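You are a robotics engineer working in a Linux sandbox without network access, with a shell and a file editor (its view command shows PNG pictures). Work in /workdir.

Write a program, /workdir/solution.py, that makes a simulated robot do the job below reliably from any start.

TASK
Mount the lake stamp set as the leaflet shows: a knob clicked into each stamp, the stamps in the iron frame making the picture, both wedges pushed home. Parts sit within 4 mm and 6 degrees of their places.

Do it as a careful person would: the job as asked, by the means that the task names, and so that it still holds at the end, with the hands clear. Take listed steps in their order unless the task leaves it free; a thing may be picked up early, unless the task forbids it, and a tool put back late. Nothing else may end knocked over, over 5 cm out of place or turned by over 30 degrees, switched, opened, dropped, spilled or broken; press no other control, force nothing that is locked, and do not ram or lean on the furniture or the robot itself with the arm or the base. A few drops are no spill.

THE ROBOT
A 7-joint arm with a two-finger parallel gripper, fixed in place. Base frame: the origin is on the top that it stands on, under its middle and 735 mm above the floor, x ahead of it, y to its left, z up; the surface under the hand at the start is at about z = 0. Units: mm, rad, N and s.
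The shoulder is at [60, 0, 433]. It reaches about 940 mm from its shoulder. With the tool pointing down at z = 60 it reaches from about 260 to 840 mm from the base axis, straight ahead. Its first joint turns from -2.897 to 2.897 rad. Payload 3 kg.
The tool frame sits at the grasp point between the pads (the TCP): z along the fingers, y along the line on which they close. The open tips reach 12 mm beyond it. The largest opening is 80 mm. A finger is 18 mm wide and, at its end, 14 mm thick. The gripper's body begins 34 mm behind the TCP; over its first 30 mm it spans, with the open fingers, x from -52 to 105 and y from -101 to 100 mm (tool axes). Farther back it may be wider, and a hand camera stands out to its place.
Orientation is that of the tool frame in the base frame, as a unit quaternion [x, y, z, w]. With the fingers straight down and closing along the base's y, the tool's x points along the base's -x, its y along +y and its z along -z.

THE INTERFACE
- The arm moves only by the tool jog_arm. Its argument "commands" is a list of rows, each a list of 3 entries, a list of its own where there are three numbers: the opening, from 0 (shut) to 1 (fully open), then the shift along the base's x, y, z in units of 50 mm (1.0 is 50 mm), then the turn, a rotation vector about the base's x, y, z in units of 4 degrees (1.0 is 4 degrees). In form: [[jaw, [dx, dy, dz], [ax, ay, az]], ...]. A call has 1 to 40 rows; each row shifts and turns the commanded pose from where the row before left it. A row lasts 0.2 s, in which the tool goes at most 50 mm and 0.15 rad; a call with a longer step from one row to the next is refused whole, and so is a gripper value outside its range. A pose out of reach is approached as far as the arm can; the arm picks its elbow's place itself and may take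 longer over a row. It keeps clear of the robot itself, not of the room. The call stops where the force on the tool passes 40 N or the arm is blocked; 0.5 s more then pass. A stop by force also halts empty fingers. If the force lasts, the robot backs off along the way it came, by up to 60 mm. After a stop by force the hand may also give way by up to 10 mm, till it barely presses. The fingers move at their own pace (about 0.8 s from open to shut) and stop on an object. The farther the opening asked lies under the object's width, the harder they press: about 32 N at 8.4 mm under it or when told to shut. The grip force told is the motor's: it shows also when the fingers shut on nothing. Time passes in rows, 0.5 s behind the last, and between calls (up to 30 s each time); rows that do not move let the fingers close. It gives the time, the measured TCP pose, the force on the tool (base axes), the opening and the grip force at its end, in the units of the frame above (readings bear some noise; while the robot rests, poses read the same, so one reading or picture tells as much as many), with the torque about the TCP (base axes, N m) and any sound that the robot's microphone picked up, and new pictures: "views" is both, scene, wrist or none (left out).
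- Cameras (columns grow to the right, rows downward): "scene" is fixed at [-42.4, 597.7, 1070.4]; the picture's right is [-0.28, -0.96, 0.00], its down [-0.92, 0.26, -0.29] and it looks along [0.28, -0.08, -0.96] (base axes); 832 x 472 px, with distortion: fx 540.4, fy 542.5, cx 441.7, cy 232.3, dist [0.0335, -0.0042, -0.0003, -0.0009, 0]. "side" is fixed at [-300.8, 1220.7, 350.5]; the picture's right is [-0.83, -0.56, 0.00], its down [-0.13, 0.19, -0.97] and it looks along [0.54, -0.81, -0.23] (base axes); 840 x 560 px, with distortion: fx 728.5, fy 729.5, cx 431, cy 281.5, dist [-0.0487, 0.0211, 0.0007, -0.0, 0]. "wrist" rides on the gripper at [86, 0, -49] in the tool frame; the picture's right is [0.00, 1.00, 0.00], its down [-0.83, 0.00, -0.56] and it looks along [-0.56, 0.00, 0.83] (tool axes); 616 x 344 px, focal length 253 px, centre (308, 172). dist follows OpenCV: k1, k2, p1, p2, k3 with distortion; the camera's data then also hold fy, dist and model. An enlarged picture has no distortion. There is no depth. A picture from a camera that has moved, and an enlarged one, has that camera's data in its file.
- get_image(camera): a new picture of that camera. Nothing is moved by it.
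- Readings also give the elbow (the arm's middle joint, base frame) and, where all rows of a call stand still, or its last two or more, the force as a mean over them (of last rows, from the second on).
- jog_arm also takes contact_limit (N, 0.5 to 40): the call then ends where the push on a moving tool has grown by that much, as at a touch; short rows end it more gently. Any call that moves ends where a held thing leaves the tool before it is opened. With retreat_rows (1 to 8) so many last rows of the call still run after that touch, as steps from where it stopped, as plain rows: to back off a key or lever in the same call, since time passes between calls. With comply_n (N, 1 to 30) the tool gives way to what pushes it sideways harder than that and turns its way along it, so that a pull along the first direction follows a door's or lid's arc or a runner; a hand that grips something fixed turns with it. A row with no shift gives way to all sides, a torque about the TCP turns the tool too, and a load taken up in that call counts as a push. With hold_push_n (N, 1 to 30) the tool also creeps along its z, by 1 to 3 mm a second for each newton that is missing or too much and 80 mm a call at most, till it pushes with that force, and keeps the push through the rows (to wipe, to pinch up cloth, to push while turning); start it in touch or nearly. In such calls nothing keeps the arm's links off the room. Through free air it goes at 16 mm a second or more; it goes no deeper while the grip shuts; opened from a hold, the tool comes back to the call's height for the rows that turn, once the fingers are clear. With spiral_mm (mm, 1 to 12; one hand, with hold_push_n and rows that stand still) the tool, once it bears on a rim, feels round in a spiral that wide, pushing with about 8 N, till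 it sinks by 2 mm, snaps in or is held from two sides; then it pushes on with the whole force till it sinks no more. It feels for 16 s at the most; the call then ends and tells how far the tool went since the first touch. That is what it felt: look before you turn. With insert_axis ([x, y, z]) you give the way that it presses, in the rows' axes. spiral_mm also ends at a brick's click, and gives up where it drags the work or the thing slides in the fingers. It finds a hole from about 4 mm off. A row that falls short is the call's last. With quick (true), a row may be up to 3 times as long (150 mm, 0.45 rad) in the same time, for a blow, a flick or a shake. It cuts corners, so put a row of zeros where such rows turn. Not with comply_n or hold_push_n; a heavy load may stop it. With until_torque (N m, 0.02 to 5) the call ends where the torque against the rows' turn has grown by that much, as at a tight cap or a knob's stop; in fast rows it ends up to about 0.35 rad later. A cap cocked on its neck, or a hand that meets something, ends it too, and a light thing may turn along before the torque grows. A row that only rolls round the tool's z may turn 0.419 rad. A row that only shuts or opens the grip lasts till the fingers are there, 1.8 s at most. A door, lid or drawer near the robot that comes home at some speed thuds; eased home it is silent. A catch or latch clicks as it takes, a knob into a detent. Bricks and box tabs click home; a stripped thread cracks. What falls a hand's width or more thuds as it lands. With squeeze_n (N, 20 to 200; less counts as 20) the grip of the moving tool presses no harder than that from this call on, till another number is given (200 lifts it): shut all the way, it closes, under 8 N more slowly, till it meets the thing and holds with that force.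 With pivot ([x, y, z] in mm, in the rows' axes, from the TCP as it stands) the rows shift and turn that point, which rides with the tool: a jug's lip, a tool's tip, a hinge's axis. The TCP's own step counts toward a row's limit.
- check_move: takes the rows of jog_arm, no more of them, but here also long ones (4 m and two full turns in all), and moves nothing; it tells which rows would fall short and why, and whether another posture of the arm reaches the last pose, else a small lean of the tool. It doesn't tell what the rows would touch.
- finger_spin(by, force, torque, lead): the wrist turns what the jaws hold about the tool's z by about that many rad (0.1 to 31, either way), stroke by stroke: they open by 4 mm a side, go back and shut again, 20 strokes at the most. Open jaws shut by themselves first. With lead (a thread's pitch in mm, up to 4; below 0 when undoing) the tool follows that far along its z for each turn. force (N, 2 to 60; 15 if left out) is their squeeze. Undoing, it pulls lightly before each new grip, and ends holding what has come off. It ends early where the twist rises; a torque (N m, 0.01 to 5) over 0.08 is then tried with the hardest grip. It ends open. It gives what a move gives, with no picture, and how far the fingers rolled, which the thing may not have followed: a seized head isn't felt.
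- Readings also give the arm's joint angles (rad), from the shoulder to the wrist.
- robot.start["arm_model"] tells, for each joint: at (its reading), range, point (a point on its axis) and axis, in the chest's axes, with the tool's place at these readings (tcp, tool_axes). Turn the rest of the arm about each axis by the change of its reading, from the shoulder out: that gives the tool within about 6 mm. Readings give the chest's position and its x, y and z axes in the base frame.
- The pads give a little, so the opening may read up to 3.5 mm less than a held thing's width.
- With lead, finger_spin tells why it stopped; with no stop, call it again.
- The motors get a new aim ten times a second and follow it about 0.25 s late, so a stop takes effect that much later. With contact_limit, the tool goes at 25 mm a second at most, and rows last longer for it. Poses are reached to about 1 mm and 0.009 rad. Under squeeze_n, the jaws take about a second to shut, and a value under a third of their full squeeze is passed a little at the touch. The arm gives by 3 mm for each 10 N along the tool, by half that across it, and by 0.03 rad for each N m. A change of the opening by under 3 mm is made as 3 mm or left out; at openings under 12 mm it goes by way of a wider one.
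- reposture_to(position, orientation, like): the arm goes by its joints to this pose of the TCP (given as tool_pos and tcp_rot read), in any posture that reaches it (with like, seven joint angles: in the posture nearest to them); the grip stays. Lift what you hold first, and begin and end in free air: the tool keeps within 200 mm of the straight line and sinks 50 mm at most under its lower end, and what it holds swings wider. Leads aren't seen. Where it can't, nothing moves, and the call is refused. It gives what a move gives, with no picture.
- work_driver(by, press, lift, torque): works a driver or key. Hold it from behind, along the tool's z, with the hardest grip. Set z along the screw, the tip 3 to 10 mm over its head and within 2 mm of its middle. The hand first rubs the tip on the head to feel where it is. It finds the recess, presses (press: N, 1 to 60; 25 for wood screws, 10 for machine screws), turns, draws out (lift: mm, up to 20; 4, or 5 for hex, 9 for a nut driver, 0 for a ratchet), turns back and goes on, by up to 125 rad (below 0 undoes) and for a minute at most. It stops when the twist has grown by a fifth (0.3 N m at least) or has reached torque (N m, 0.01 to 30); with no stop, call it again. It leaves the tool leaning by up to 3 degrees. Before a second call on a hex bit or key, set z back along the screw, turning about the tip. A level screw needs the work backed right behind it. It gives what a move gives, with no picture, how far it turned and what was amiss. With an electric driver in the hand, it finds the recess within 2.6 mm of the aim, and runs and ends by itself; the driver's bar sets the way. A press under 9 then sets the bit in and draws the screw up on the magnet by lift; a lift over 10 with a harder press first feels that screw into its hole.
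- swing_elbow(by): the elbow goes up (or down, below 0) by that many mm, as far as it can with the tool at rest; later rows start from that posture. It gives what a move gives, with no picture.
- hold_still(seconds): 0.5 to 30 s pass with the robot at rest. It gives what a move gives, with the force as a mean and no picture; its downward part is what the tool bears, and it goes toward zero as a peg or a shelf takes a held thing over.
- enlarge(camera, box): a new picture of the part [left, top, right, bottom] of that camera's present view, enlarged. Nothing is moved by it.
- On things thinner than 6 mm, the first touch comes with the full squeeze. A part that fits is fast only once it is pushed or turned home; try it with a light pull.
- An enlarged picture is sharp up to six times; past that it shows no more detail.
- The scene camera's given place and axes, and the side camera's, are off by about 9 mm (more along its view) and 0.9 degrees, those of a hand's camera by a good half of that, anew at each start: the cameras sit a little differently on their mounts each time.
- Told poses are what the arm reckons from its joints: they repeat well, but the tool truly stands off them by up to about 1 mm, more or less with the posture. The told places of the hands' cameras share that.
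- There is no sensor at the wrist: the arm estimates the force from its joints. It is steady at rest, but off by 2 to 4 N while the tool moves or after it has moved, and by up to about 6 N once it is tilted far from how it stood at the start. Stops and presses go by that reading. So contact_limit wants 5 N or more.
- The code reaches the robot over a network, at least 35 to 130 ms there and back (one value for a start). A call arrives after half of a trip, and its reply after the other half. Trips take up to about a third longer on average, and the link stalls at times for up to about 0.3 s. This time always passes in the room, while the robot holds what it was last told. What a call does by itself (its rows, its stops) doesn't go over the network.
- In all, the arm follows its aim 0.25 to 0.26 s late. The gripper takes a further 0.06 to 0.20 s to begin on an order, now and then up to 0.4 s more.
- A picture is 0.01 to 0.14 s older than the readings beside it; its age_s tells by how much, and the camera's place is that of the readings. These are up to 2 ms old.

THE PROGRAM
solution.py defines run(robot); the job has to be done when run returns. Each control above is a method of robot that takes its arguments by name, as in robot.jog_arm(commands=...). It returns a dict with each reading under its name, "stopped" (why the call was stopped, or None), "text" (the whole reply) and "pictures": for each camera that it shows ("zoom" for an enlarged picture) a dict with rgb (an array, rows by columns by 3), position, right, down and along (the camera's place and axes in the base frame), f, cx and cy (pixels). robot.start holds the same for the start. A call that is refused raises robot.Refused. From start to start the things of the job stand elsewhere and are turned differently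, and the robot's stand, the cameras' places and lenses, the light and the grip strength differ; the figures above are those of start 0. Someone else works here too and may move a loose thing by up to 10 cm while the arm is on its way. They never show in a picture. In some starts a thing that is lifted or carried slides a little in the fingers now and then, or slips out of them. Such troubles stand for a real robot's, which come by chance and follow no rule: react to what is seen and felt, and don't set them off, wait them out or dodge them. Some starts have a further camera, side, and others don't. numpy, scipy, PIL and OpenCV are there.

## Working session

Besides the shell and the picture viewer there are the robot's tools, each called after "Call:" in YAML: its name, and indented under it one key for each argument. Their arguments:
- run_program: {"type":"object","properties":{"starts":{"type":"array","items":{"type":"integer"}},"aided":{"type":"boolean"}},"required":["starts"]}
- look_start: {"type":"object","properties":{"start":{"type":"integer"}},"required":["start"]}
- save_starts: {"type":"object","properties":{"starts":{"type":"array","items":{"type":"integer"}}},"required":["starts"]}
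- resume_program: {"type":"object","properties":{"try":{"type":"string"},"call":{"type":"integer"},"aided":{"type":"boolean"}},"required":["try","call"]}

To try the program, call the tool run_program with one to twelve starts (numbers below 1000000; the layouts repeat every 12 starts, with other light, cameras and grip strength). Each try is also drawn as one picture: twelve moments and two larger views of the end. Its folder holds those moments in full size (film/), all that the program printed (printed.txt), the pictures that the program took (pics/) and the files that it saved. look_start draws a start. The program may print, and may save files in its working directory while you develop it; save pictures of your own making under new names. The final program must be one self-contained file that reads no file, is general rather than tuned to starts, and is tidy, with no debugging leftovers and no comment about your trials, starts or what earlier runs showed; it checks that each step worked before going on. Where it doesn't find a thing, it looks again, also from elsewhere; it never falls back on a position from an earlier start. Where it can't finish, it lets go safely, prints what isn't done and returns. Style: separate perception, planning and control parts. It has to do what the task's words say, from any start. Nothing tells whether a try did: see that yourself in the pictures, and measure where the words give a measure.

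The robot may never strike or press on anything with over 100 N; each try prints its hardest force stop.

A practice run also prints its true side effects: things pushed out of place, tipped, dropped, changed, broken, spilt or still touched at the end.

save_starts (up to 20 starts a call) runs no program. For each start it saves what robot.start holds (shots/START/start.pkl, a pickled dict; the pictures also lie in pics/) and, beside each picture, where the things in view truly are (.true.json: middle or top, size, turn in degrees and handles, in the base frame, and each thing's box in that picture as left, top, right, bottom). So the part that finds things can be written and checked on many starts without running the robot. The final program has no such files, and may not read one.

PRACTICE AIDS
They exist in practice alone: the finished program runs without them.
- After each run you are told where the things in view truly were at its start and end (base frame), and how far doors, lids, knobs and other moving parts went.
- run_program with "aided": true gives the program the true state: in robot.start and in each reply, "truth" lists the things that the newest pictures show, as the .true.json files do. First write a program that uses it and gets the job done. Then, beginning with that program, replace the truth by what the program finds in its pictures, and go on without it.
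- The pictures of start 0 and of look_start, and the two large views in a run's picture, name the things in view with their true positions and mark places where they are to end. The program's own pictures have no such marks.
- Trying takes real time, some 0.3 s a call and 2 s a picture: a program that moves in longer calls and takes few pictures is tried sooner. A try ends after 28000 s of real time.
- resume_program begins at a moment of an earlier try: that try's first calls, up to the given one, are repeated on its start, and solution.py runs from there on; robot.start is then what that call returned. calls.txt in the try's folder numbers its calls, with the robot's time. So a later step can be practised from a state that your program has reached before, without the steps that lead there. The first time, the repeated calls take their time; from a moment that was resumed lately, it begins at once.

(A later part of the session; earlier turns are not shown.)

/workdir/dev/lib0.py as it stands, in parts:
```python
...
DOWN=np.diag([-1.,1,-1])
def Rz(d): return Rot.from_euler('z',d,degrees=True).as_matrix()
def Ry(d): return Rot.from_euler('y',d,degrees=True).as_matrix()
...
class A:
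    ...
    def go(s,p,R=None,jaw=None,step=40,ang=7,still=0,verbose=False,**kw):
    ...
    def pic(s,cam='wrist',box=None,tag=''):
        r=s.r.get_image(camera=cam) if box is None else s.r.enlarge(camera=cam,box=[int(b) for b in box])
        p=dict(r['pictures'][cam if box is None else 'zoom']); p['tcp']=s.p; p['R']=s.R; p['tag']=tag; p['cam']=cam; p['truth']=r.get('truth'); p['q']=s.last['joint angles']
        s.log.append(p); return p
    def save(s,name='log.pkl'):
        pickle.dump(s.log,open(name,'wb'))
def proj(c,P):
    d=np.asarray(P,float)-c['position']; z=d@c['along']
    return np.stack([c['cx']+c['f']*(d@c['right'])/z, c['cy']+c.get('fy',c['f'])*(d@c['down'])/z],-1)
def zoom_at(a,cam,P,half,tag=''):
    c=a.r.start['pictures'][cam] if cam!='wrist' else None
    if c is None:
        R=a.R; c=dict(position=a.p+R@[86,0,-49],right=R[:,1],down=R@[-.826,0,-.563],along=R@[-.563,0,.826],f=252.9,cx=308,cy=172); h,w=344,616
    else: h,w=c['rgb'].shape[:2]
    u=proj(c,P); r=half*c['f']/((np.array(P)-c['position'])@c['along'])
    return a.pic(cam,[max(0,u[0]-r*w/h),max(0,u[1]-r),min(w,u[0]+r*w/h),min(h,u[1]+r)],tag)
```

View /workdir/dev/a.png

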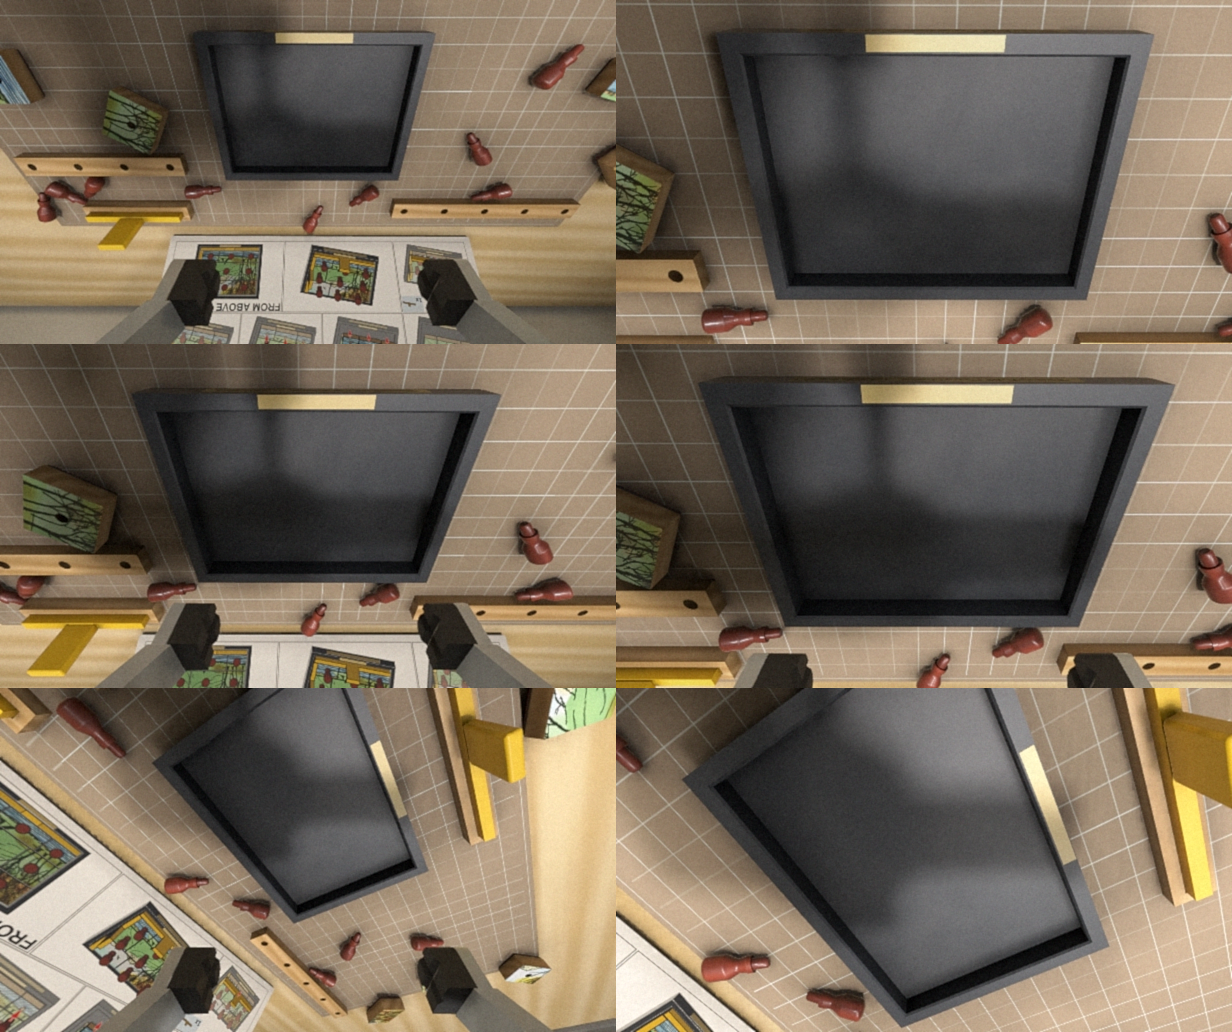

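View /workdir/dev/b.png

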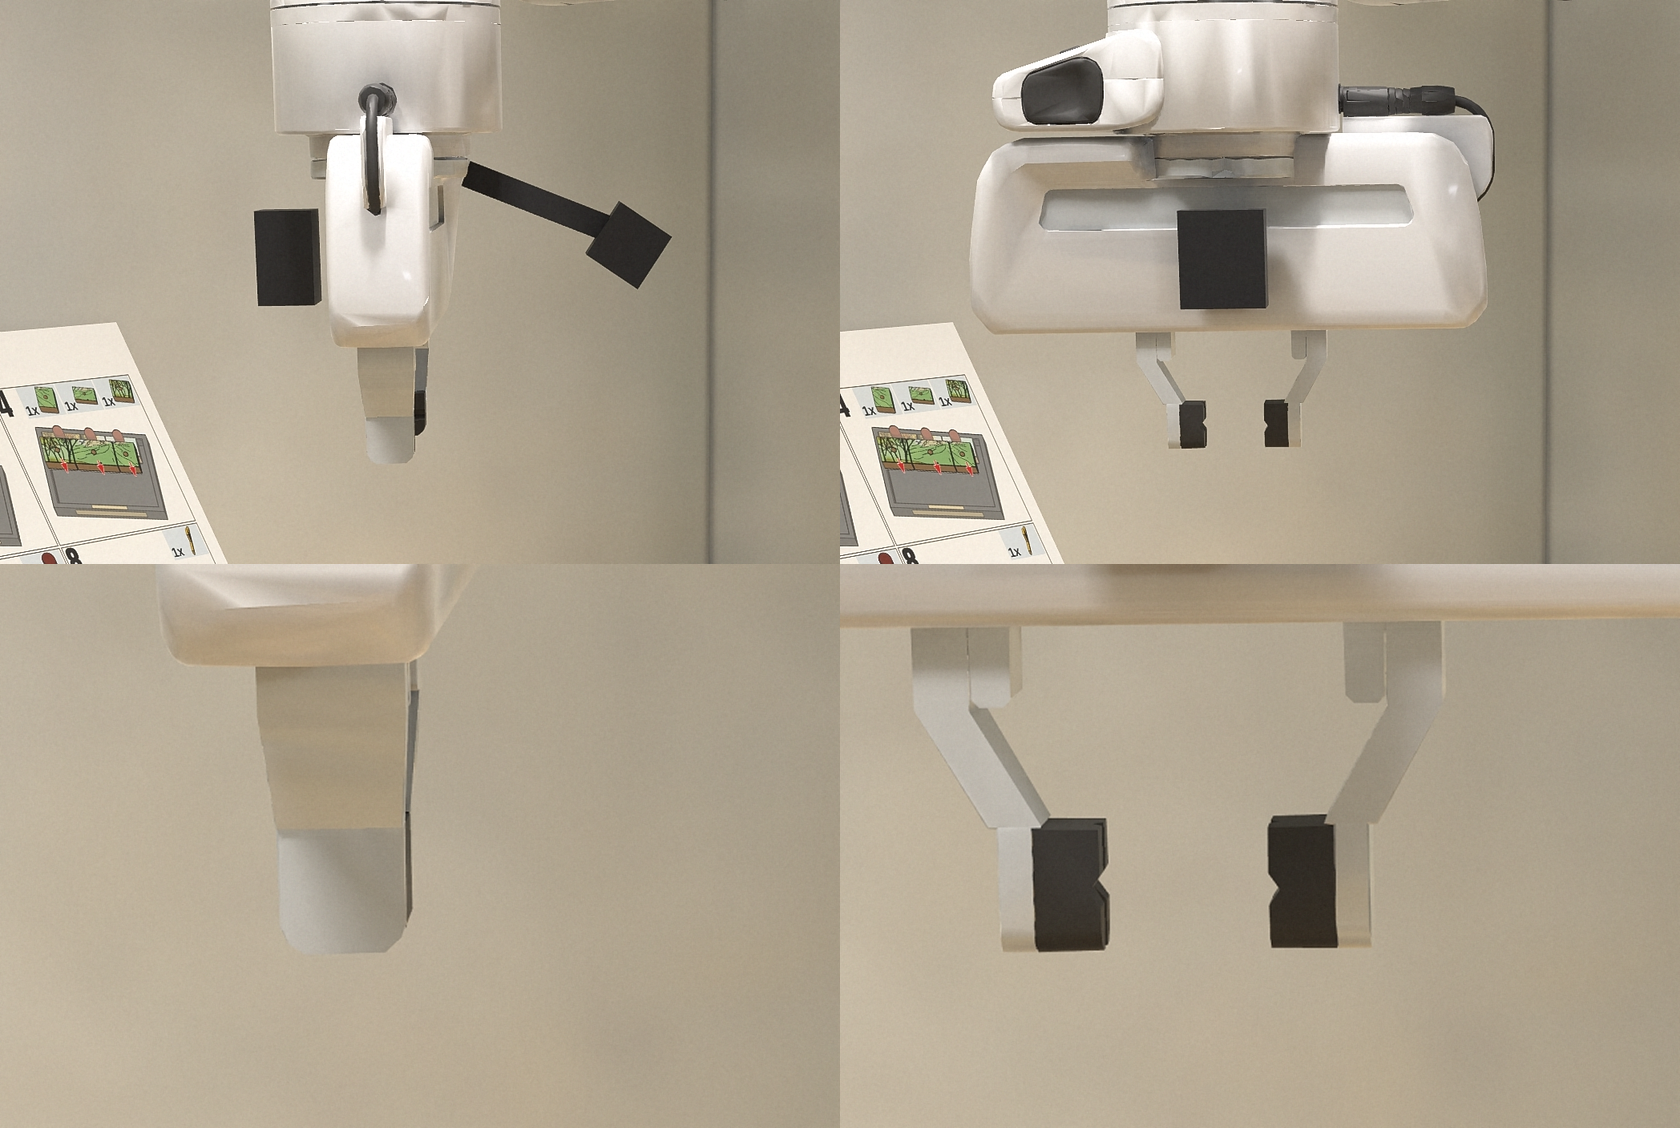

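```bash
cd /workdir; cat >> dev/lib0.py <<'E'
CAMP=np.array([86.,0,-49]); ALONG=np.array([-.5634,0,.8262])
def look(a,T,yaw,pitch,dist,half=None,tag=''):
    "camera axis hits T; pitch=tool tilt (+: camera looks more vertical)"
    R=Rz(yaw)@DOWN@Ry(pitch)
    p=np.array(T,float)-R@ALONG*dist-R@CAMP
    a.go(p,R,still=1)
    a.pic(tag=tag)
    if half: zoom_at(a,'wrist',T,half,tag)
E
cat > dev/e2.py <<'E'
def run(robot):
    a=A(robot)
    a.go([300,430,300],DOWN)
    for yaw,pitch,d in ((0,34,260),(90,34,260),(180,20,260),(45,0,220),(135,0,220),(90,-15,260),(0,34,420),(90,34,420)):
        look(a,[300,430,20],yaw,pitch,d,85,'frame')
    look(a,[183,430,30],90,0,260,60,'long')
    look(a,[183,430,30],0,0,230,60,'long')
    look(a,[183,430,30],0,34,230,60,'long')
    look(a,[343,605,13],90,34,200,22,'knob')
    look(a,[343,605,13],10,34,200,22,'knob')
    look(a,[425,660,20],0,10,260,70,'rack5')
    look(a,[425,660,20],70,10,260,70,'rack5')
    look(a,[274,712,26],70,34,220,30,'bay')
    a.go([300,430,300],DOWN)
    look(a,[400,215,20],0,10,260,70,'rack4')
    look(a,[400,215,20],70,10,260,70,'rack4')
    look(a,[400,215,20],0,34,260,70,'rack4')
    look(a,[520,430,80],0,-20,330,None,'leaf')
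    a.go([300,430,300],DOWN)
    zoom_at(a,'side',[100,50,90],160)
    zoom_at(a,'scene',[60,50,90],200)
    a.save()
E
cat dev/lib0.py dev/e2.py > solution.py
```

```text
(no output)
```

Call:
run_program:
  starts: [0]

```text
start 0: the program ran to its end; ended at 64 s after 64 calls; force stops 0; side effects: none; picture: runs/005_start0/film.png
truly, at the start (base frame, mm): treetop stamp middle [364.0, 776.0, 15.0], turned 49.0 degrees; cloud stamp middle [166.0, 756.0, 16.0], turned -42.0 degrees; bird stamp middle [185.0, 150.0, 16.0], turned 180.0 degrees; trunk stamp middle [312.0, 258.0, 16.0], turned -32.0 degrees; hillside stamp middle [112.0, 424.0, 13.0], turned -103.0 degrees; peak stamp middle [264.0, 780.0, 14.0], turned -95.0 degrees; ripple stamp middle [270.0, 160.0, 16.0], turned 180.0 degrees; shore stamp middle [80.0, 325.0, 10.0], turned -97.0 degrees; bay stamp middle [274.0, 712.0, 16.0], turned -104.0 degrees; short wedge middle [433.0, 215.0, 39.0], turned -90.0 degrees; long wedge middle [183.0, 430.0, 39.0], turned -90.0 degrees; stamp knob middle [343.0, 605.0, 13.0], turned -81.0 degrees; stamp knob middle [411.0, 492.0, 13.0], turned 18.0 degrees; stamp knob middle [405.0, 645.0, 13.0], turned -1.0 degrees; stamp knob middle [446.0, 434.0, 13.0], turned -146.0 degrees; stamp knob middle [261.0, 646.0, 13.0], turned -157.0 degrees
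truly, at the end (base frame, mm): treetop stamp middle [364.0, 776.0, 15.0], turned 49.0 degrees; cloud stamp middle [166.0, 756.0, 16.0], turned -42.0 degrees; bird stamp middle [185.0, 150.0, 16.0], turned 180.0 degrees; trunk stamp middle [312.0, 258.0, 16.0], turned -32.0 degrees; hillside stamp middle [112.0, 424.0, 13.0], turned -103.0 degrees; peak stamp middle [264.0, 780.0, 14.0], turned -95.0 degrees; ripple stamp middle [270.0, 160.0, 16.0], turned 180.0 degrees; shore stamp middle [80.0, 325.0, 10.0], turned -97.0 degrees; bay stamp middle [274.0, 712.0, 16.0], turned -104.0 degrees; short wedge middle [433.0, 215.0, 39.0], turned -90.0 degrees; long wedge middle [183.0, 430.0, 39.0], turned -90.0 degrees; stamp knob middle [343.0, 605.0, 13.0], turned -81.0 degrees; stamp knob middle [411.0, 492.0, 13.0], turned 18.0 degrees; stamp knob middle [405.0, 645.0, 13.0], turned -1.0 degrees; stamp knob middle [446.0, 434.0, 13.0], turned -146.0 degrees; stamp knob middle [261.0, 646.0, 13.0], turned -157.0 degrees
 80.0 0.0 stop None t 3.3 
go [300.   472.58 191.29] err [ 0.2   0.62 -0.89] [ 0.03 -0.23  0.07] F [1.2, -0.5, -0.2] w 80.0 0.1 stop None t 6.8 
go [300.13 430.   196.5 ] err [ 0.27 -0.2   0.8 ] [-0.04 -0.04  0.23] F [0.7, -1.0, -1.1] w 80.0 0.1 stop None t 10.4 
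go [273.17 403.17 152.76] err [-0.67  0.83  0.54] [ 0.45 -0.19 -0.18] F [1.8, 0.9, -1.0] w 80.0 0.0 stop None t 15.3 
go [326.83 403.17 152.76] err [-0.13 -0.17  0.24] [-0.39 -0.34 -0.13] F [1.5, 0.4, -1.0] w 80.0 0.1 stop None t 18.8 
go [300.   328.66 164.51] err [ 0.7  -0.76  0.09] [ 0.21 -0.23 -0.11] F [0.8, 0.5, -1.0] w 80.0 0.1 stop None t 21.1 
go [341.77 430.   351.29] err [-0.97  0.3  -0.79] [0.25 0.08 0.04] F [0.1, 0.7, -0.9] w 80.0 0.1 stop None t 25.1 
go [300.   471.77 351.29] err [0.3  0.23 0.41] [-0.05  0.    0.  ] F [0.8, -1.5, -1.0] w 80.0 0.1 stop None t 28.6 
go [183.   369.52 195.81] err [-0.4  -0.32  0.19] [-0.08 -0.08  0.  ] F [1.0, -0.3, -0.2] w 80.0 0.0 stop None t 30.7 
go [139.42 430.   171.03] err [ 0.08  0.6  -0.13] [ 0.11 -0.34 -0.11] F [1.0, -1.2, -1.1] w 80.0 0.2 stop None t 34.2 
go [225.73 430.   171.29] err [ 0.47 -0.2   0.71] [0.21 0.19 0.3 ] F [-0.8, 1.2, -0.9] w 80.0 0.0 stop None t 36.1 
go [343.   647.88 124.29] err [-16.   -29.48   5.81] [  0.02  -0.01 -11.97] F [1.3, -0.8, -0.3] w 80.0 0.0 stop None t 39.4 
go [385.23 612.45 124.29] err [-56.53   3.95   5.51] [-0.11 -0.09 64.57] F [-0.6, -0.1, -0.5] w 80.0 0.0 stop None t 40.6 
go [394.23 660.   193.8 ] err [ 0.77 -0.4  -0.2 ] [-0.01  0.21 -0.11] F [0.1, 0.0, -0.9] w 80.0 0.1 stop None t 43.9 
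go [414.48 631.08 193.8 ] err [ 0.12 -0.08 -0.5 ] [ 0.17 -0.2   0.33] F [1.0, 0.1, -0.6] w 80.0 0.1 stop None t 47.0 
go [288.63 752.2  157.29] err [ 83.27 -82.2   24.11] [15.11 -5.92 -0.16] F [1.1, -0.6, -1.1] w 80.0 0.0 stop None t 48.5 
go [300. 430. 300.] err [ 1.5 -0.9  0.4] [ 0.69 -0.11 -0.11] F [-0.6, 0.2, -0.1] w 80.0 0.1 stop None t 51.7 
go [369.23 215.   193.8 ] err [-0.63  0.7   0.  ] [-0.3   0.33  0.49] F [-0.2, 0.7, -0.3] w 80.0 0.0 stop None t 53.9 
go [389.48 186.08 193.8 ] err [ 0.42  0.02 -0.4 ] [ 0.11 -0.   -0.36] F [0.2, 0.6, 0.5] w 80.0 0.2 stop None t 56.8 
go [442.58 215.   191.29] err [ 0.32 -0.9   0.81] [ 0.18 -0.03  0.19] F [-0.4, 1.0, -1.4] w 80.0 0.1 stop None t 59.9 
go [349.61 430.   255.98] err [-0.91  0.7  -0.08] [-0.09 -0.39 -0.13] F [-0.3, -1.3, -1.6] w 80.0 0.1 stop None t 62.5 
go [300. 430. 300.] err [-0.1 -0.3 -0.4] [0.   0.   0.23] F [0.9, 0.6, -1.7] w 80.0 0.0 stop None t 63.7
```

```bash
cd /workdir; python3 -c "
import cv2, numpy as np,pickle
L=pickle.load(open('runs/005_start0/log.pkl','rb'))
print([(i,p['tag'],int(p['f'])) for i,p in enumerate(L)])
im=lambda i:L[i]['rgb'][...,::-1]
def grid(ids,n): return np.vstack([np.hstack([im(i) for i in ids[k:k+n]]) for k in range(0,len(ids),n)])
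cv2.imwrite('dev/a.png',grid([12,3,17,19,21,23,27,29,31,33,35,37],3))
cv2.imwrite('dev/b.png',np.hstack([im(39),cv2.resize(im(40),(990,564))]))
"
```

```text
[(0, 'frame', 252), (1, 'frame', 527), (2, 'frame', 252), (3, 'frame', 524), (4, 'frame', 252), (5, 'frame', 527), (6, 'frame', 252), (7, 'frame', 443), (8, 'frame', 252), (9, 'frame', 446), (10, 'frame', 252), (11, 'frame', 526), (12, 'frame', 252), (13, 'frame', 844), (14, 'frame', 252), (15, 'frame', 844), (16, 'long', 252), (17, 'long', 745), (18, 'long', 252), (19, 'long', 657), (20, 'long', 252), (21, 'long', 662), (22, 'knob', 252), (23, 'knob', 1605), (24, 'knob', 252), (25, 'knob', 1605), (26, 'rack5', 252), (27, 'rack5', 635), (28, 'rack5', 252), (29, 'rack5', 638), (30, 'bay', 252), (31, 'bay', 1366), (32, 'rack4', 252), (33, 'rack4', 639), (34, 'rack4', 252), (35, 'rack4', 635), (36, 'rack4', 252), (37, 'rack4', 638), (38, 'leaf', 252), (39, '', 2112), (40, '', 1202)]
```

View /workdir/dev/a.png

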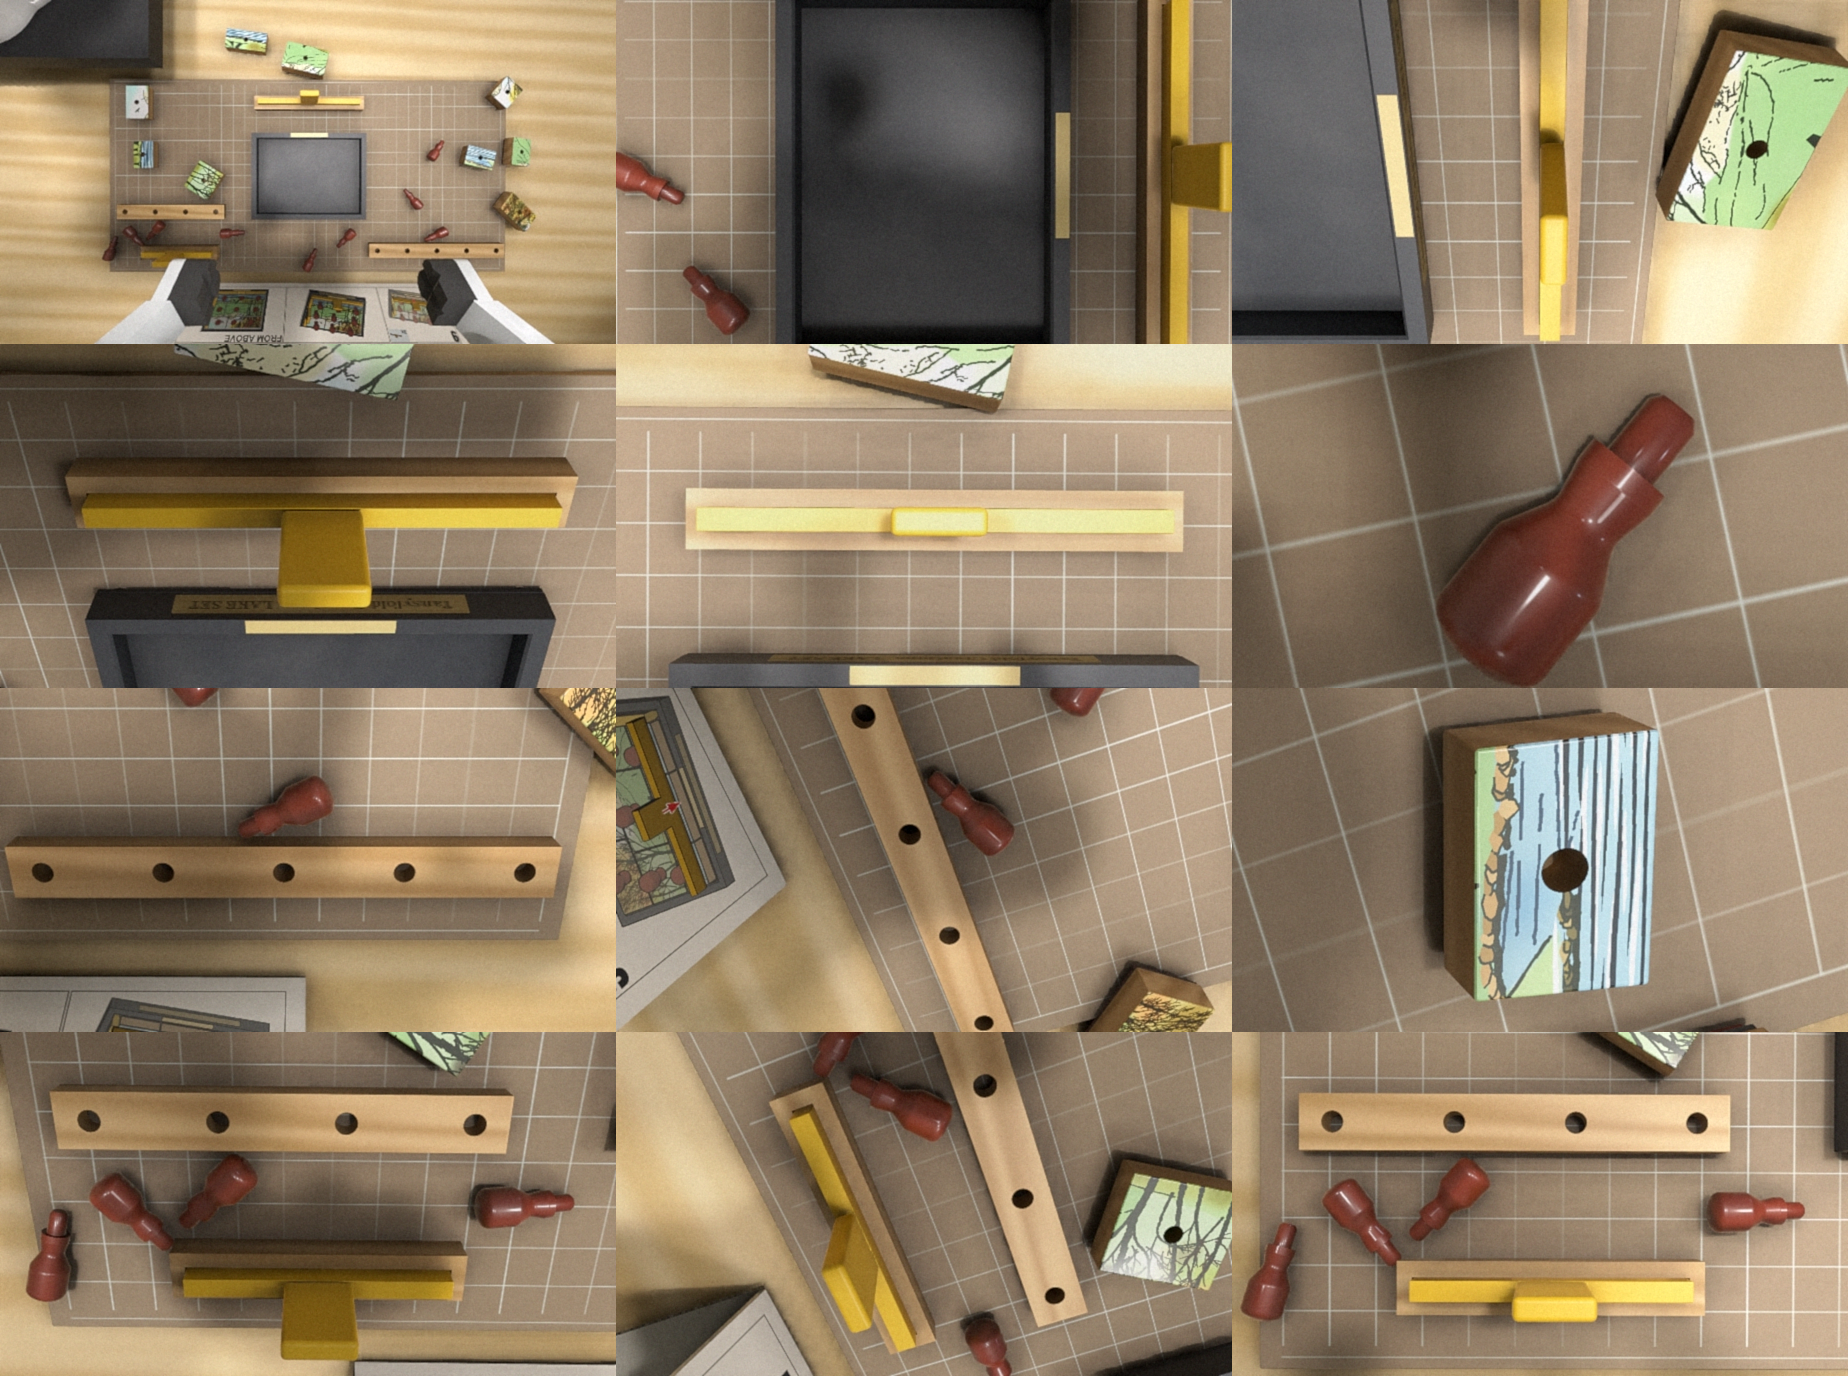

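View /workdir/dev/b.png

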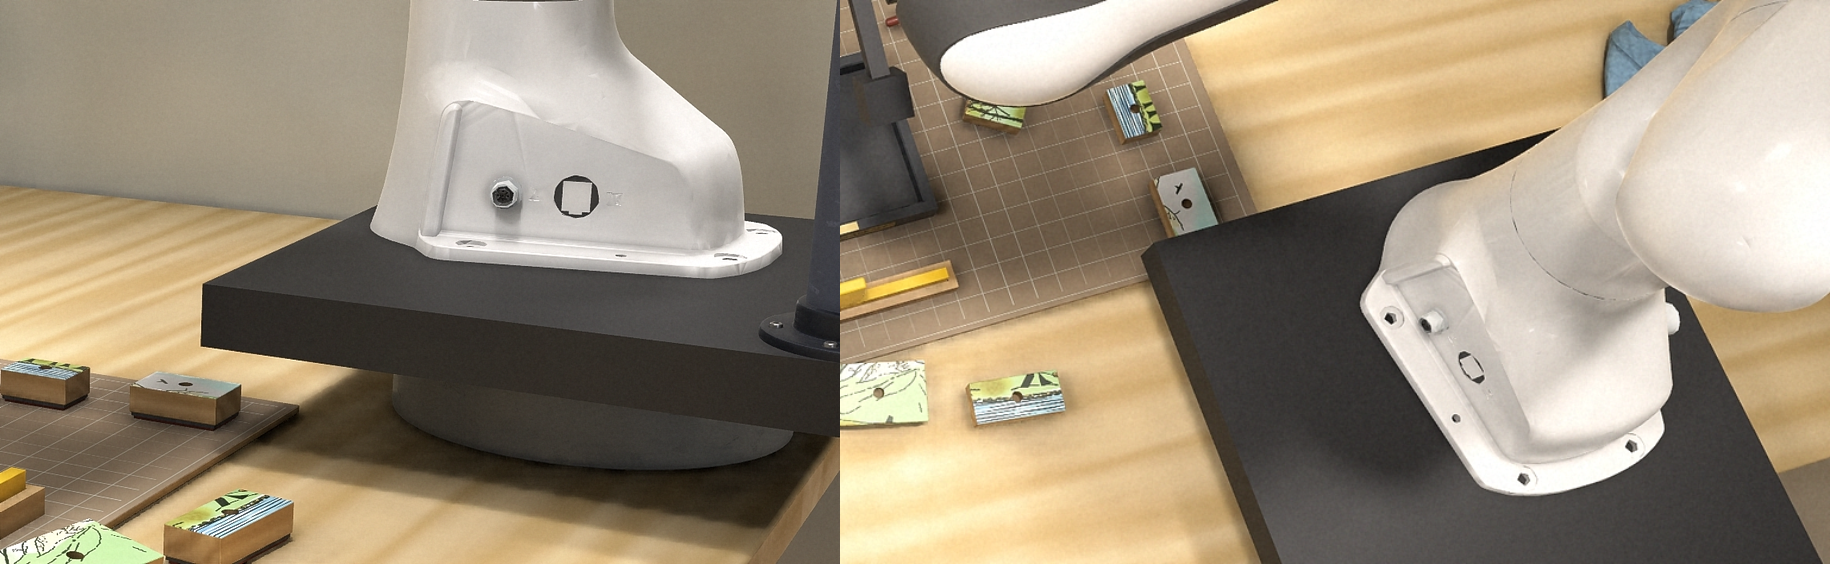

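```bash
cd /workdir; cat > dev/meas.py <<'E'
import sys; sys.path.insert(0,'dev')
from lib0 import *
from scipy.optimize import least_squares
from scipy.ndimage import map_coordinates, gaussian_filter
L=[p for r in ('004','005') for p in pickle.load(open(f'runs/{r}_start0/log.pkl','rb')) if p['cam']=='wrist']
def camfix(p,x):
    R=np.stack([p['right'],p['down'],p['along']],1); u,_,v=np.linalg.svd(R); R=u@v
    R2=R@Rot.from_rotvec(x[3:6]).as_matrix()
    return dict(position=p['position']+R@x[:3],right=R2[:,0],down=R2[:,1],along=R2[:,2],f=p['f'],cx=p['cx']+x[6],cy=p['cy']+x[6])
def back(c,uv,z):
    d=c['along']+c['right']*(uv[0]-c['cx'])/c['f']+c['down']*(uv[1]-c['cy'])/c['f']
    return c['position']+d*(z-c['position'][2])/d[2]
def measure(p,c,A,B,sign,search,n=14):
    g=p.setdefault('g',gaussian_filter(np.log(p['rgb'].astype(float).mean(2)+15),0.6))
    t=(np.arange(n)+.5)/n*0.9+0.05; P=A+(B-A)*t[:,None]
    if ((P-c['position'])@c['along']).min()<30: return []
    u=proj(c,P); d=u[-1]-u[0]; d/=np.linalg.norm(d); nr=np.array([-d[1],d[0]])
    out=[]
    for ti,ui,Pi in zip(t,u,P):
        s=search*c['f']/((Pi-c['position'])@c['along']); s=max(s,1.5)
        if not(s+3<ui[0]<613-s and s+3<ui[1]<341-s): continue
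        o=np.arange(-s,s+.01,.25)
        pts=ui+o[:,None,None]*nr+np.arange(-2,3)[None,:,None]*d
        pr=map_coordinates(g,[pts[...,1],pts[...,0]],order=3,prefilter=False).mean(1)
        gr=np.gradient(pr)*4; gr=np.abs(gr) if sign==0 else gr*sign
        k=gr.argmax()
        if 0<k<len(o)-1 and gr[k]>0.04:
            dd=0.5*(gr[k-1]-gr[k+1])/(gr[k-1]-2*gr[k]+gr[k+1])
            out.append((ti,ui+(o[k]+dd*.25)*nr,nr))
    return out
if __name__=='__main__':
    c=camfix(L[0],np.zeros(7))
    for uv in ((194,32),(435,32),(399,179),(225,179)): print(back(c,uv,26))
    def edges(x):
        cx,cy,yaw,z,W,D,w,d,bw,zf=x[7:]
        R=Rz(yaw)
        def rect(a,b,z,oy=0): return [np.array([cx,cy,0])+R@[sx*b/2+oy,sy*a/2,z] for sx,sy in ((-1,-1),(-1,1),(1,1),(1,-1))]
        E=[]
        for r,k in ((rect(W,D,z),'o'),(rect(w,d,z),'i'),(rect(bw,(D-d)/2,z,-(D+d)/4),'b'),(rect(w,d,zf),'f')):
            for i in range(4): E.append((r[i],r[(i+1)%4],k,i))
        return E
    x=np.array([0,0,0,0,0,0,-.5,300,430,0,26,188,142,168,122,60,10.])
    for it,search in enumerate((7,5,3,2,1.5,1,1)):
        M=[]
        for ip,p in enumerate(L):
            if p['tag'] not in('frame',''): continue
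            c=camfix(p,x)
            for ie,(A,B,k,i) in enumerate(edges(x)):
                out=np.cross([0,0,1],B-A); out/=np.linalg.norm(out); facing=(c['position']-A)@out
                if k=='o' and facing>0: continue
                if k=='i' and (facing>-20 or it<3): continue
                if k=='f' and (facing>-40 or it<4): continue
                if k=='b' and it<2: continue
                m=measure(p,c,A,B,{'o':-1,'i':-1,'b':1,'f':1}[k],search,14 if k!='b' else 4)
                if m: M.append((ip,ie,np.array([a[0] for a in m]),np.array([a[1] for a in m]),m[0][2]))
        x0=x.copy()
        def res(x):
            E=edges(x); C={ip:camfix(L[ip],x) for ip in set(m[0] for m in M)}; r=[]
            for ip,ie,t,q,nr in M:
                A,B=E[ie][:2]; P=A+(B-A)*t[:,None]; c=C[ip]
                r.append((proj(c,P)-q)@nr*((P-c['position'])@c['along'])/c['f'])
            return np.concatenate(r+[(x-x0)*0.01])
        s=least_squares(res,x,loss='cauchy',f_scale=search/6); x=s.x
        print(it,len(s.fun),np.median(abs(s.fun)).round(3),x[:3],np.degrees(x[3:6]),x[6:])
    np.save('dev/x0.npy',x)
E
python3 dev/meas.py
```

```text
[233.95 342.64  26.  ]
[233.76 529.19  26.  ]
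[374.11 529.9   26.  ]
[374.27 340.85  26.  ]
0 1058 0.995 [0.68 5.25 3.93] [-0.02  0.04 -0.48] [ -0.22 299.89 431.11   0.6   28.85 176.02 140.47 168.   122.    60.    10.  ]
1 1141 0.649 [0.18 5.09 2.04] [-0.1   0.14 -0.35] [ -0.22 299.66 431.45   0.28  28.15 177.16 142.77 168.   122.    60.    10.  ]
2 1276 0.548 [-0.13  5.28  1.44] [-0.09  0.19 -0.2 ] [ -0.19 299.61 431.52   0.07  28.53 177.28 143.02 168.   124.36  63.53  10.  ]
3 1715 0.495 [-1.52  5.47  0.17] [-0.1   0.48 -0.17] [ -0.1  299.71 431.53   0.14  28.46 178.1  143.79 170.19 125.27  64.05  10.  ]
4 1882 0.419 [-1.89  5.42  0.36] [-0.09  0.52 -0.03] [ -0.18 299.68 431.5    0.02  28.37 178.   143.67 169.77 125.29  64.02  10.74]
5 1606 0.29 [-2.16  5.42  0.31] [-0.09  0.56 -0.03] [ -0.22 299.7  431.51   0.04  28.35 177.99 143.75 169.67 125.42  63.96  10.89]
6 1598 0.286 [-2.2   5.45  0.29] [-0.08  0.57 -0.03] [ -0.23 299.7  431.51   0.05  28.37 177.97 143.75 169.67 125.41  63.94  10.95]
```

```bash
cd /workdir; sed -i 's/300,430,0,26,188,142,168,122,60,10.\])/300,432,0,28,188,143,170,125,64,11.])/; s/x=np.array(\[0,0,0,0,0,0,-.5,/x=np.array([-2,5,0,0,0.01,0,-.5,/; s/enumerate((7,5,3,2,1.5,1,1))/enumerate((4,3,3,2,1.5,1,1))/' dev/meas.py; cat >> dev/meas.py <<'E'
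    ims=[]
    for p in [q for q in L if q['tag']=='frame' and q['f']>300][:6]:
        c=camfix(p,x); im=p['rgb'][...,::-1].copy()
        for A,B,k,i in edges(x):
            for u in proj(c,A+(B-A)*np.linspace(0,1,20)[:,None]): cv2.circle(im,tuple(np.round(u*16).astype(int)),10,(0,0,255),-1,cv2.LINE_AA,4)
        ims.append(im)
    cv2.imwrite('dev/a.png',np.vstack([np.hstack(ims[:3]),np.hstack(ims[3:])]))
E
python3 dev/meas.py
```

```text
[233.95 342.64  26.  ]
[233.76 529.19  26.  ]
[374.11 529.9   26.  ]
[374.27 340.85  26.  ]
0 909 0.796 [-0.82  5.48  3.65] [-0.    0.56  0.09] [  0.35 299.09 429.87  -0.08  27.72 184.81 141.81 170.   125.    64.    11.  ]
1 844 0.407 [0.05 6.94 2.01] [ 0.16  0.19 -0.11] [ -0.11 299.56 428.37   0.06  29.62 183.15 142.29 170.   125.    64.    11.  ]
2 1154 0.513 [-0.16  4.87  1.12] [-0.17  0.19 -0.17] [ -0.16 299.57 428.06   0.08  28.29 184.54 143.38 170.   124.8   63.29  11.  ]
3 1662 0.459 [-1.73  5.18  0.31] [-0.15  0.5  -0.16] [ -0.15 299.72 427.99   0.19  28.59 185.01 143.66 170.76 125.14  62.54  11.  ]
4 1897 0.416 [-2.09  5.34  0.43] [-0.09  0.55 -0.05] [ -0.24 299.7  427.87   0.1   28.54 185.02 143.56 170.45 125.1   62.12  11.38]
5 1692 0.301 [-2.19  5.28  0.52] [-0.1   0.56 -0.03] [ -0.25 299.71 427.87   0.09  28.4  185.11 143.62 170.53 125.25  62.03  11.15]
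6 1671 0.299 [-2.2   5.28  0.59] [-0.1   0.56 -0.02] [ -0.25 299.73 427.86   0.07  28.38 185.12 143.58 170.52 125.27  61.93  11.08]
```

View /workdir/dev/a.png

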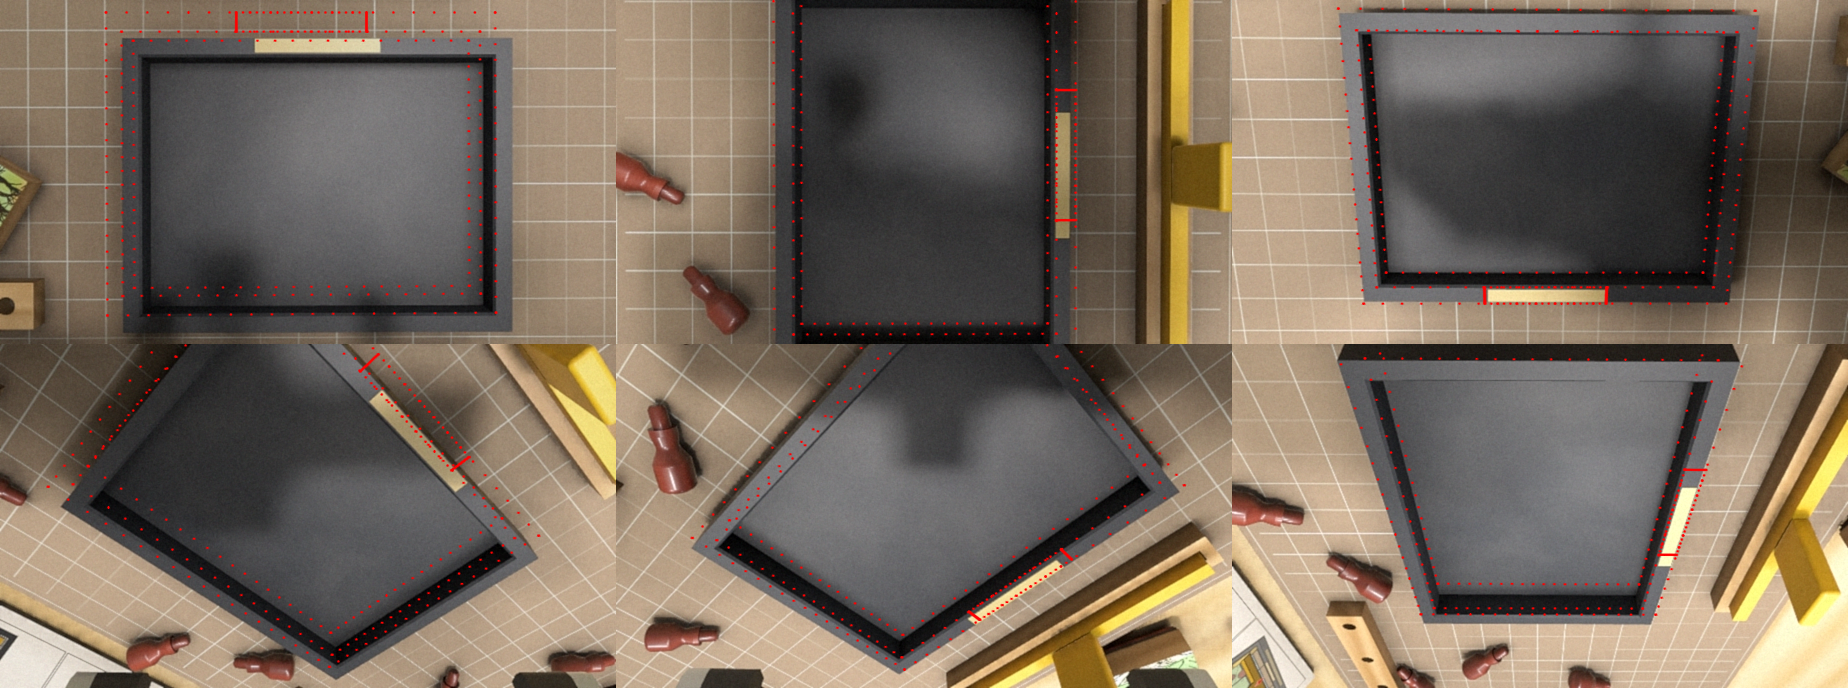

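```bash
cd /workdir; python3 - <<'E'
s=open('dev/meas.py').read()
s=s.replace("""            c=camfix(p,x)
            for ie,(A,B,k,i) in enumerate(edges(x)):
                out=""","""            c=camfix(p,x)
            if it<2:
                g=p.setdefault('g',gaussian_filter(np.log(p['rgb'].astype(float).mean(2)+15),0.6)); g=gaussian_filter(g,1.5); gy,gx=np.gradient(g)
                U=[];N=[]
                for A,B,k,i in edges(x):
                    if k in 'ob':
                        u=proj(c,A+(B-A)*np.linspace(.05,.95,12 if k=='o' or i%2==0 else 4)[:,None]); d=u[-1]-u[0]; d/=np.linalg.norm(d)
                        U+=list(u); N+=[np.array([-d[1],d[0]])*(1 if k=='b' else -1)]*len(u)
                U=np.array(U);N=np.array(N); o=np.arange(-30,31); S=np.stack(np.meshgrid(o,o),-1).reshape(-1,1,2)
                Q=U+S; sc=(map_coordinates(gx,[Q[...,1],Q[...,0]],order=1)*N[:,0]+map_coordinates(gy,[Q[...,1],Q[...,0]],order=1)*N[:,1]).sum(1)
                sh=S[sc.argmax(),0]; c['cx']+=sh[0]; c['cy']+=sh[1]
            for ie,(A,B,k,i) in enumerate(edges(x)):
                out=""").replace("f_scale=search/6","f_scale=search/6 if it>1 else 5").replace("-2,5,0,0,0.01,0,","0,0,0,0,0,0,").replace("if k=='b' and it<2: continue","").replace("(4,3,3,2,1.5,1,1)","(3,3,3,2,1.5,1,1)")
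open('dev/meas.py','w').write(s)
E
python3 dev/meas.py
```

```text
[233.95 342.64  26.  ]
[233.76 529.19  26.  ]
[374.11 529.9   26.  ]
[374.27 340.85  26.  ]
0 1247 0.795 [-3.69 -1.23  2.06] [-0.12  0.21  0.11] [ -0.29 303.82 424.91  -0.41  23.87 184.02 142.56 170.   125.5   63.65  11.  ]
1 1322 0.378 [-4.31 -0.7   0.49] [-0.13  0.08 -0.12] [ -0.53 304.82 424.05   0.02  26.07 183.12 142.17 170.   126.06  69.35  11.  ]
2 1352 0.242 [-5.26 -1.49 -0.01] [-0.29  0.28 -0.15] [ -0.41 304.97 423.35   0.13  26.07 184.33 141.81 170.   126.37  76.5   11.  ]
3 1986 0.287 [-5.47 -1.73  0.02] [-0.34  0.33 -0.2 ] [ -0.41 304.87 423.24   0.19  26.01 184.48 141.85 171.74 125.45  77.3   11.  ]
4 2645 0.257 [-5.39 -1.02 -0.15] [-0.25  0.33 -0.13] [ -0.24 304.87 423.25   0.13  26.33 184.4  141.85 171.86 123.62  77.16  11.76]
5 2683 0.207 [-5.26 -0.67 -0.28] [-0.21  0.3  -0.1 ] [ -0.2  304.91 423.26   0.09  26.3  184.66 142.02 172.04 123.17  77.11  12.42]
6 2696 0.206 [-5.29 -0.62 -0.3 ] [-0.2   0.31 -0.1 ] [ -0.21 304.91 423.29   0.09  26.27 184.68 142.05 172.22 123.17  77.07  12.47]
```

View /workdir/dev/a.png

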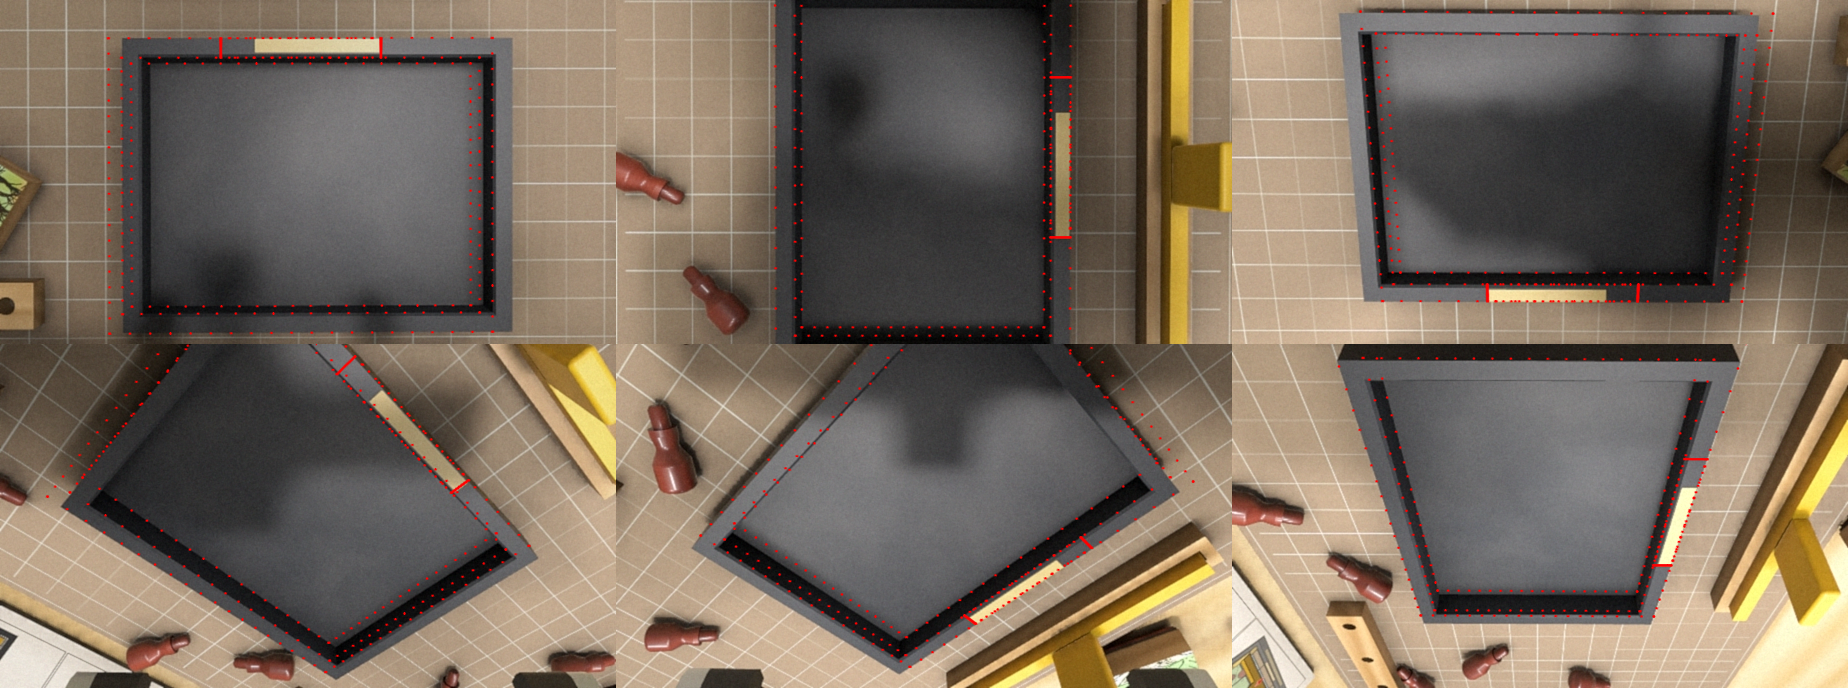

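```bash
cd /workdir; python3 - <<'E'
s=open('dev/meas.py').read()
s=s.replace("def measure(p,c,A,B,sign,search,n=14):\n    g=p.setdefault('g',gaussian_filter(np.log(p['rgb'].astype(float).mean(2)+15),0.6))",
"""def chan(p,k):
    if k not in p:
        r=p['rgb'].astype(float)
        p[k]=gaussian_filter({'g':np.log(r.mean(2)+15),'w':(r[...,0]-r[...,2])/50,'l':r.mean(2)/80}[k],0.6)
    return p[k]
def measure(p,c,A,B,sign,search,n=14,ch='l'):
    g=chan(p,ch)""")
s=s.replace("g=p.setdefault('g',gaussian_filter(np.log(p['rgb'].astype(float).mean(2)+15),0.6)); g=","g=chan(p,'w'); g=")
s=s.replace("14 if k!='b' else 4)","14 if k!='b' else 4,'w' if k in 'ob' and it<5 else 'l')").replace("300,432,0,28,188,143,170,125,64,11.","305,431,0,26,186,142,170,124,60,11.")
open('dev/meas.py','w').write(s)
E
python3 dev/meas.py
```

```text
[233.95 342.64  26.  ]
[233.76 529.19  26.  ]
[374.11 529.9   26.  ]
[374.27 340.85  26.  ]
0 1696 0.178 [-5.49 -1.41 -0.24] [-0.29  0.3  -0.18] [ -0.53 305.02 431.32   0.13  26.78 187.59 141.49 170.   127.17  60.69  11.  ]
1 1717 0.175 [-5.49 -1.39 -0.23] [-0.29  0.31 -0.18] [ -0.51 305.03 431.32   0.12  26.82 187.54 141.48 170.   127.16  60.7   11.  ]
2 1718 0.164 [-5.51 -1.78 -0.06] [-0.33  0.31 -0.16] [ -0.55 304.93 431.28   0.11  26.54 187.55 141.4  170.   127.08  60.69  11.  ]
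3 2645 0.235 [-5.59 -2.   -0.25] [-0.35  0.33 -0.13] [ -0.53 304.8  431.34   0.09  26.2  187.94 141.68 169.31 126.54  60.8   11.  ]
4 3444 0.262 [-5.5 -2.2 -0.1] [-0.39  0.32 -0.2 ] [ -0.52 304.79 431.38   0.16  26.06 187.91 141.7  169.94 125.46  60.78  10.47]
5 3277 0.193 [-5.53 -2.17 -0.15] [-0.39  0.33 -0.16] [ -0.41 304.93 431.37   0.14  26.06 187.99 141.79 169.67 123.97  60.53  10.8 ]
6 3352 0.179 [-5.49 -1.73 -0.53] [-0.34  0.34 -0.16] [ -0.32 304.93 431.36   0.14  26.16 188.3  142.02 169.4  123.44  60.58  11.49]
```

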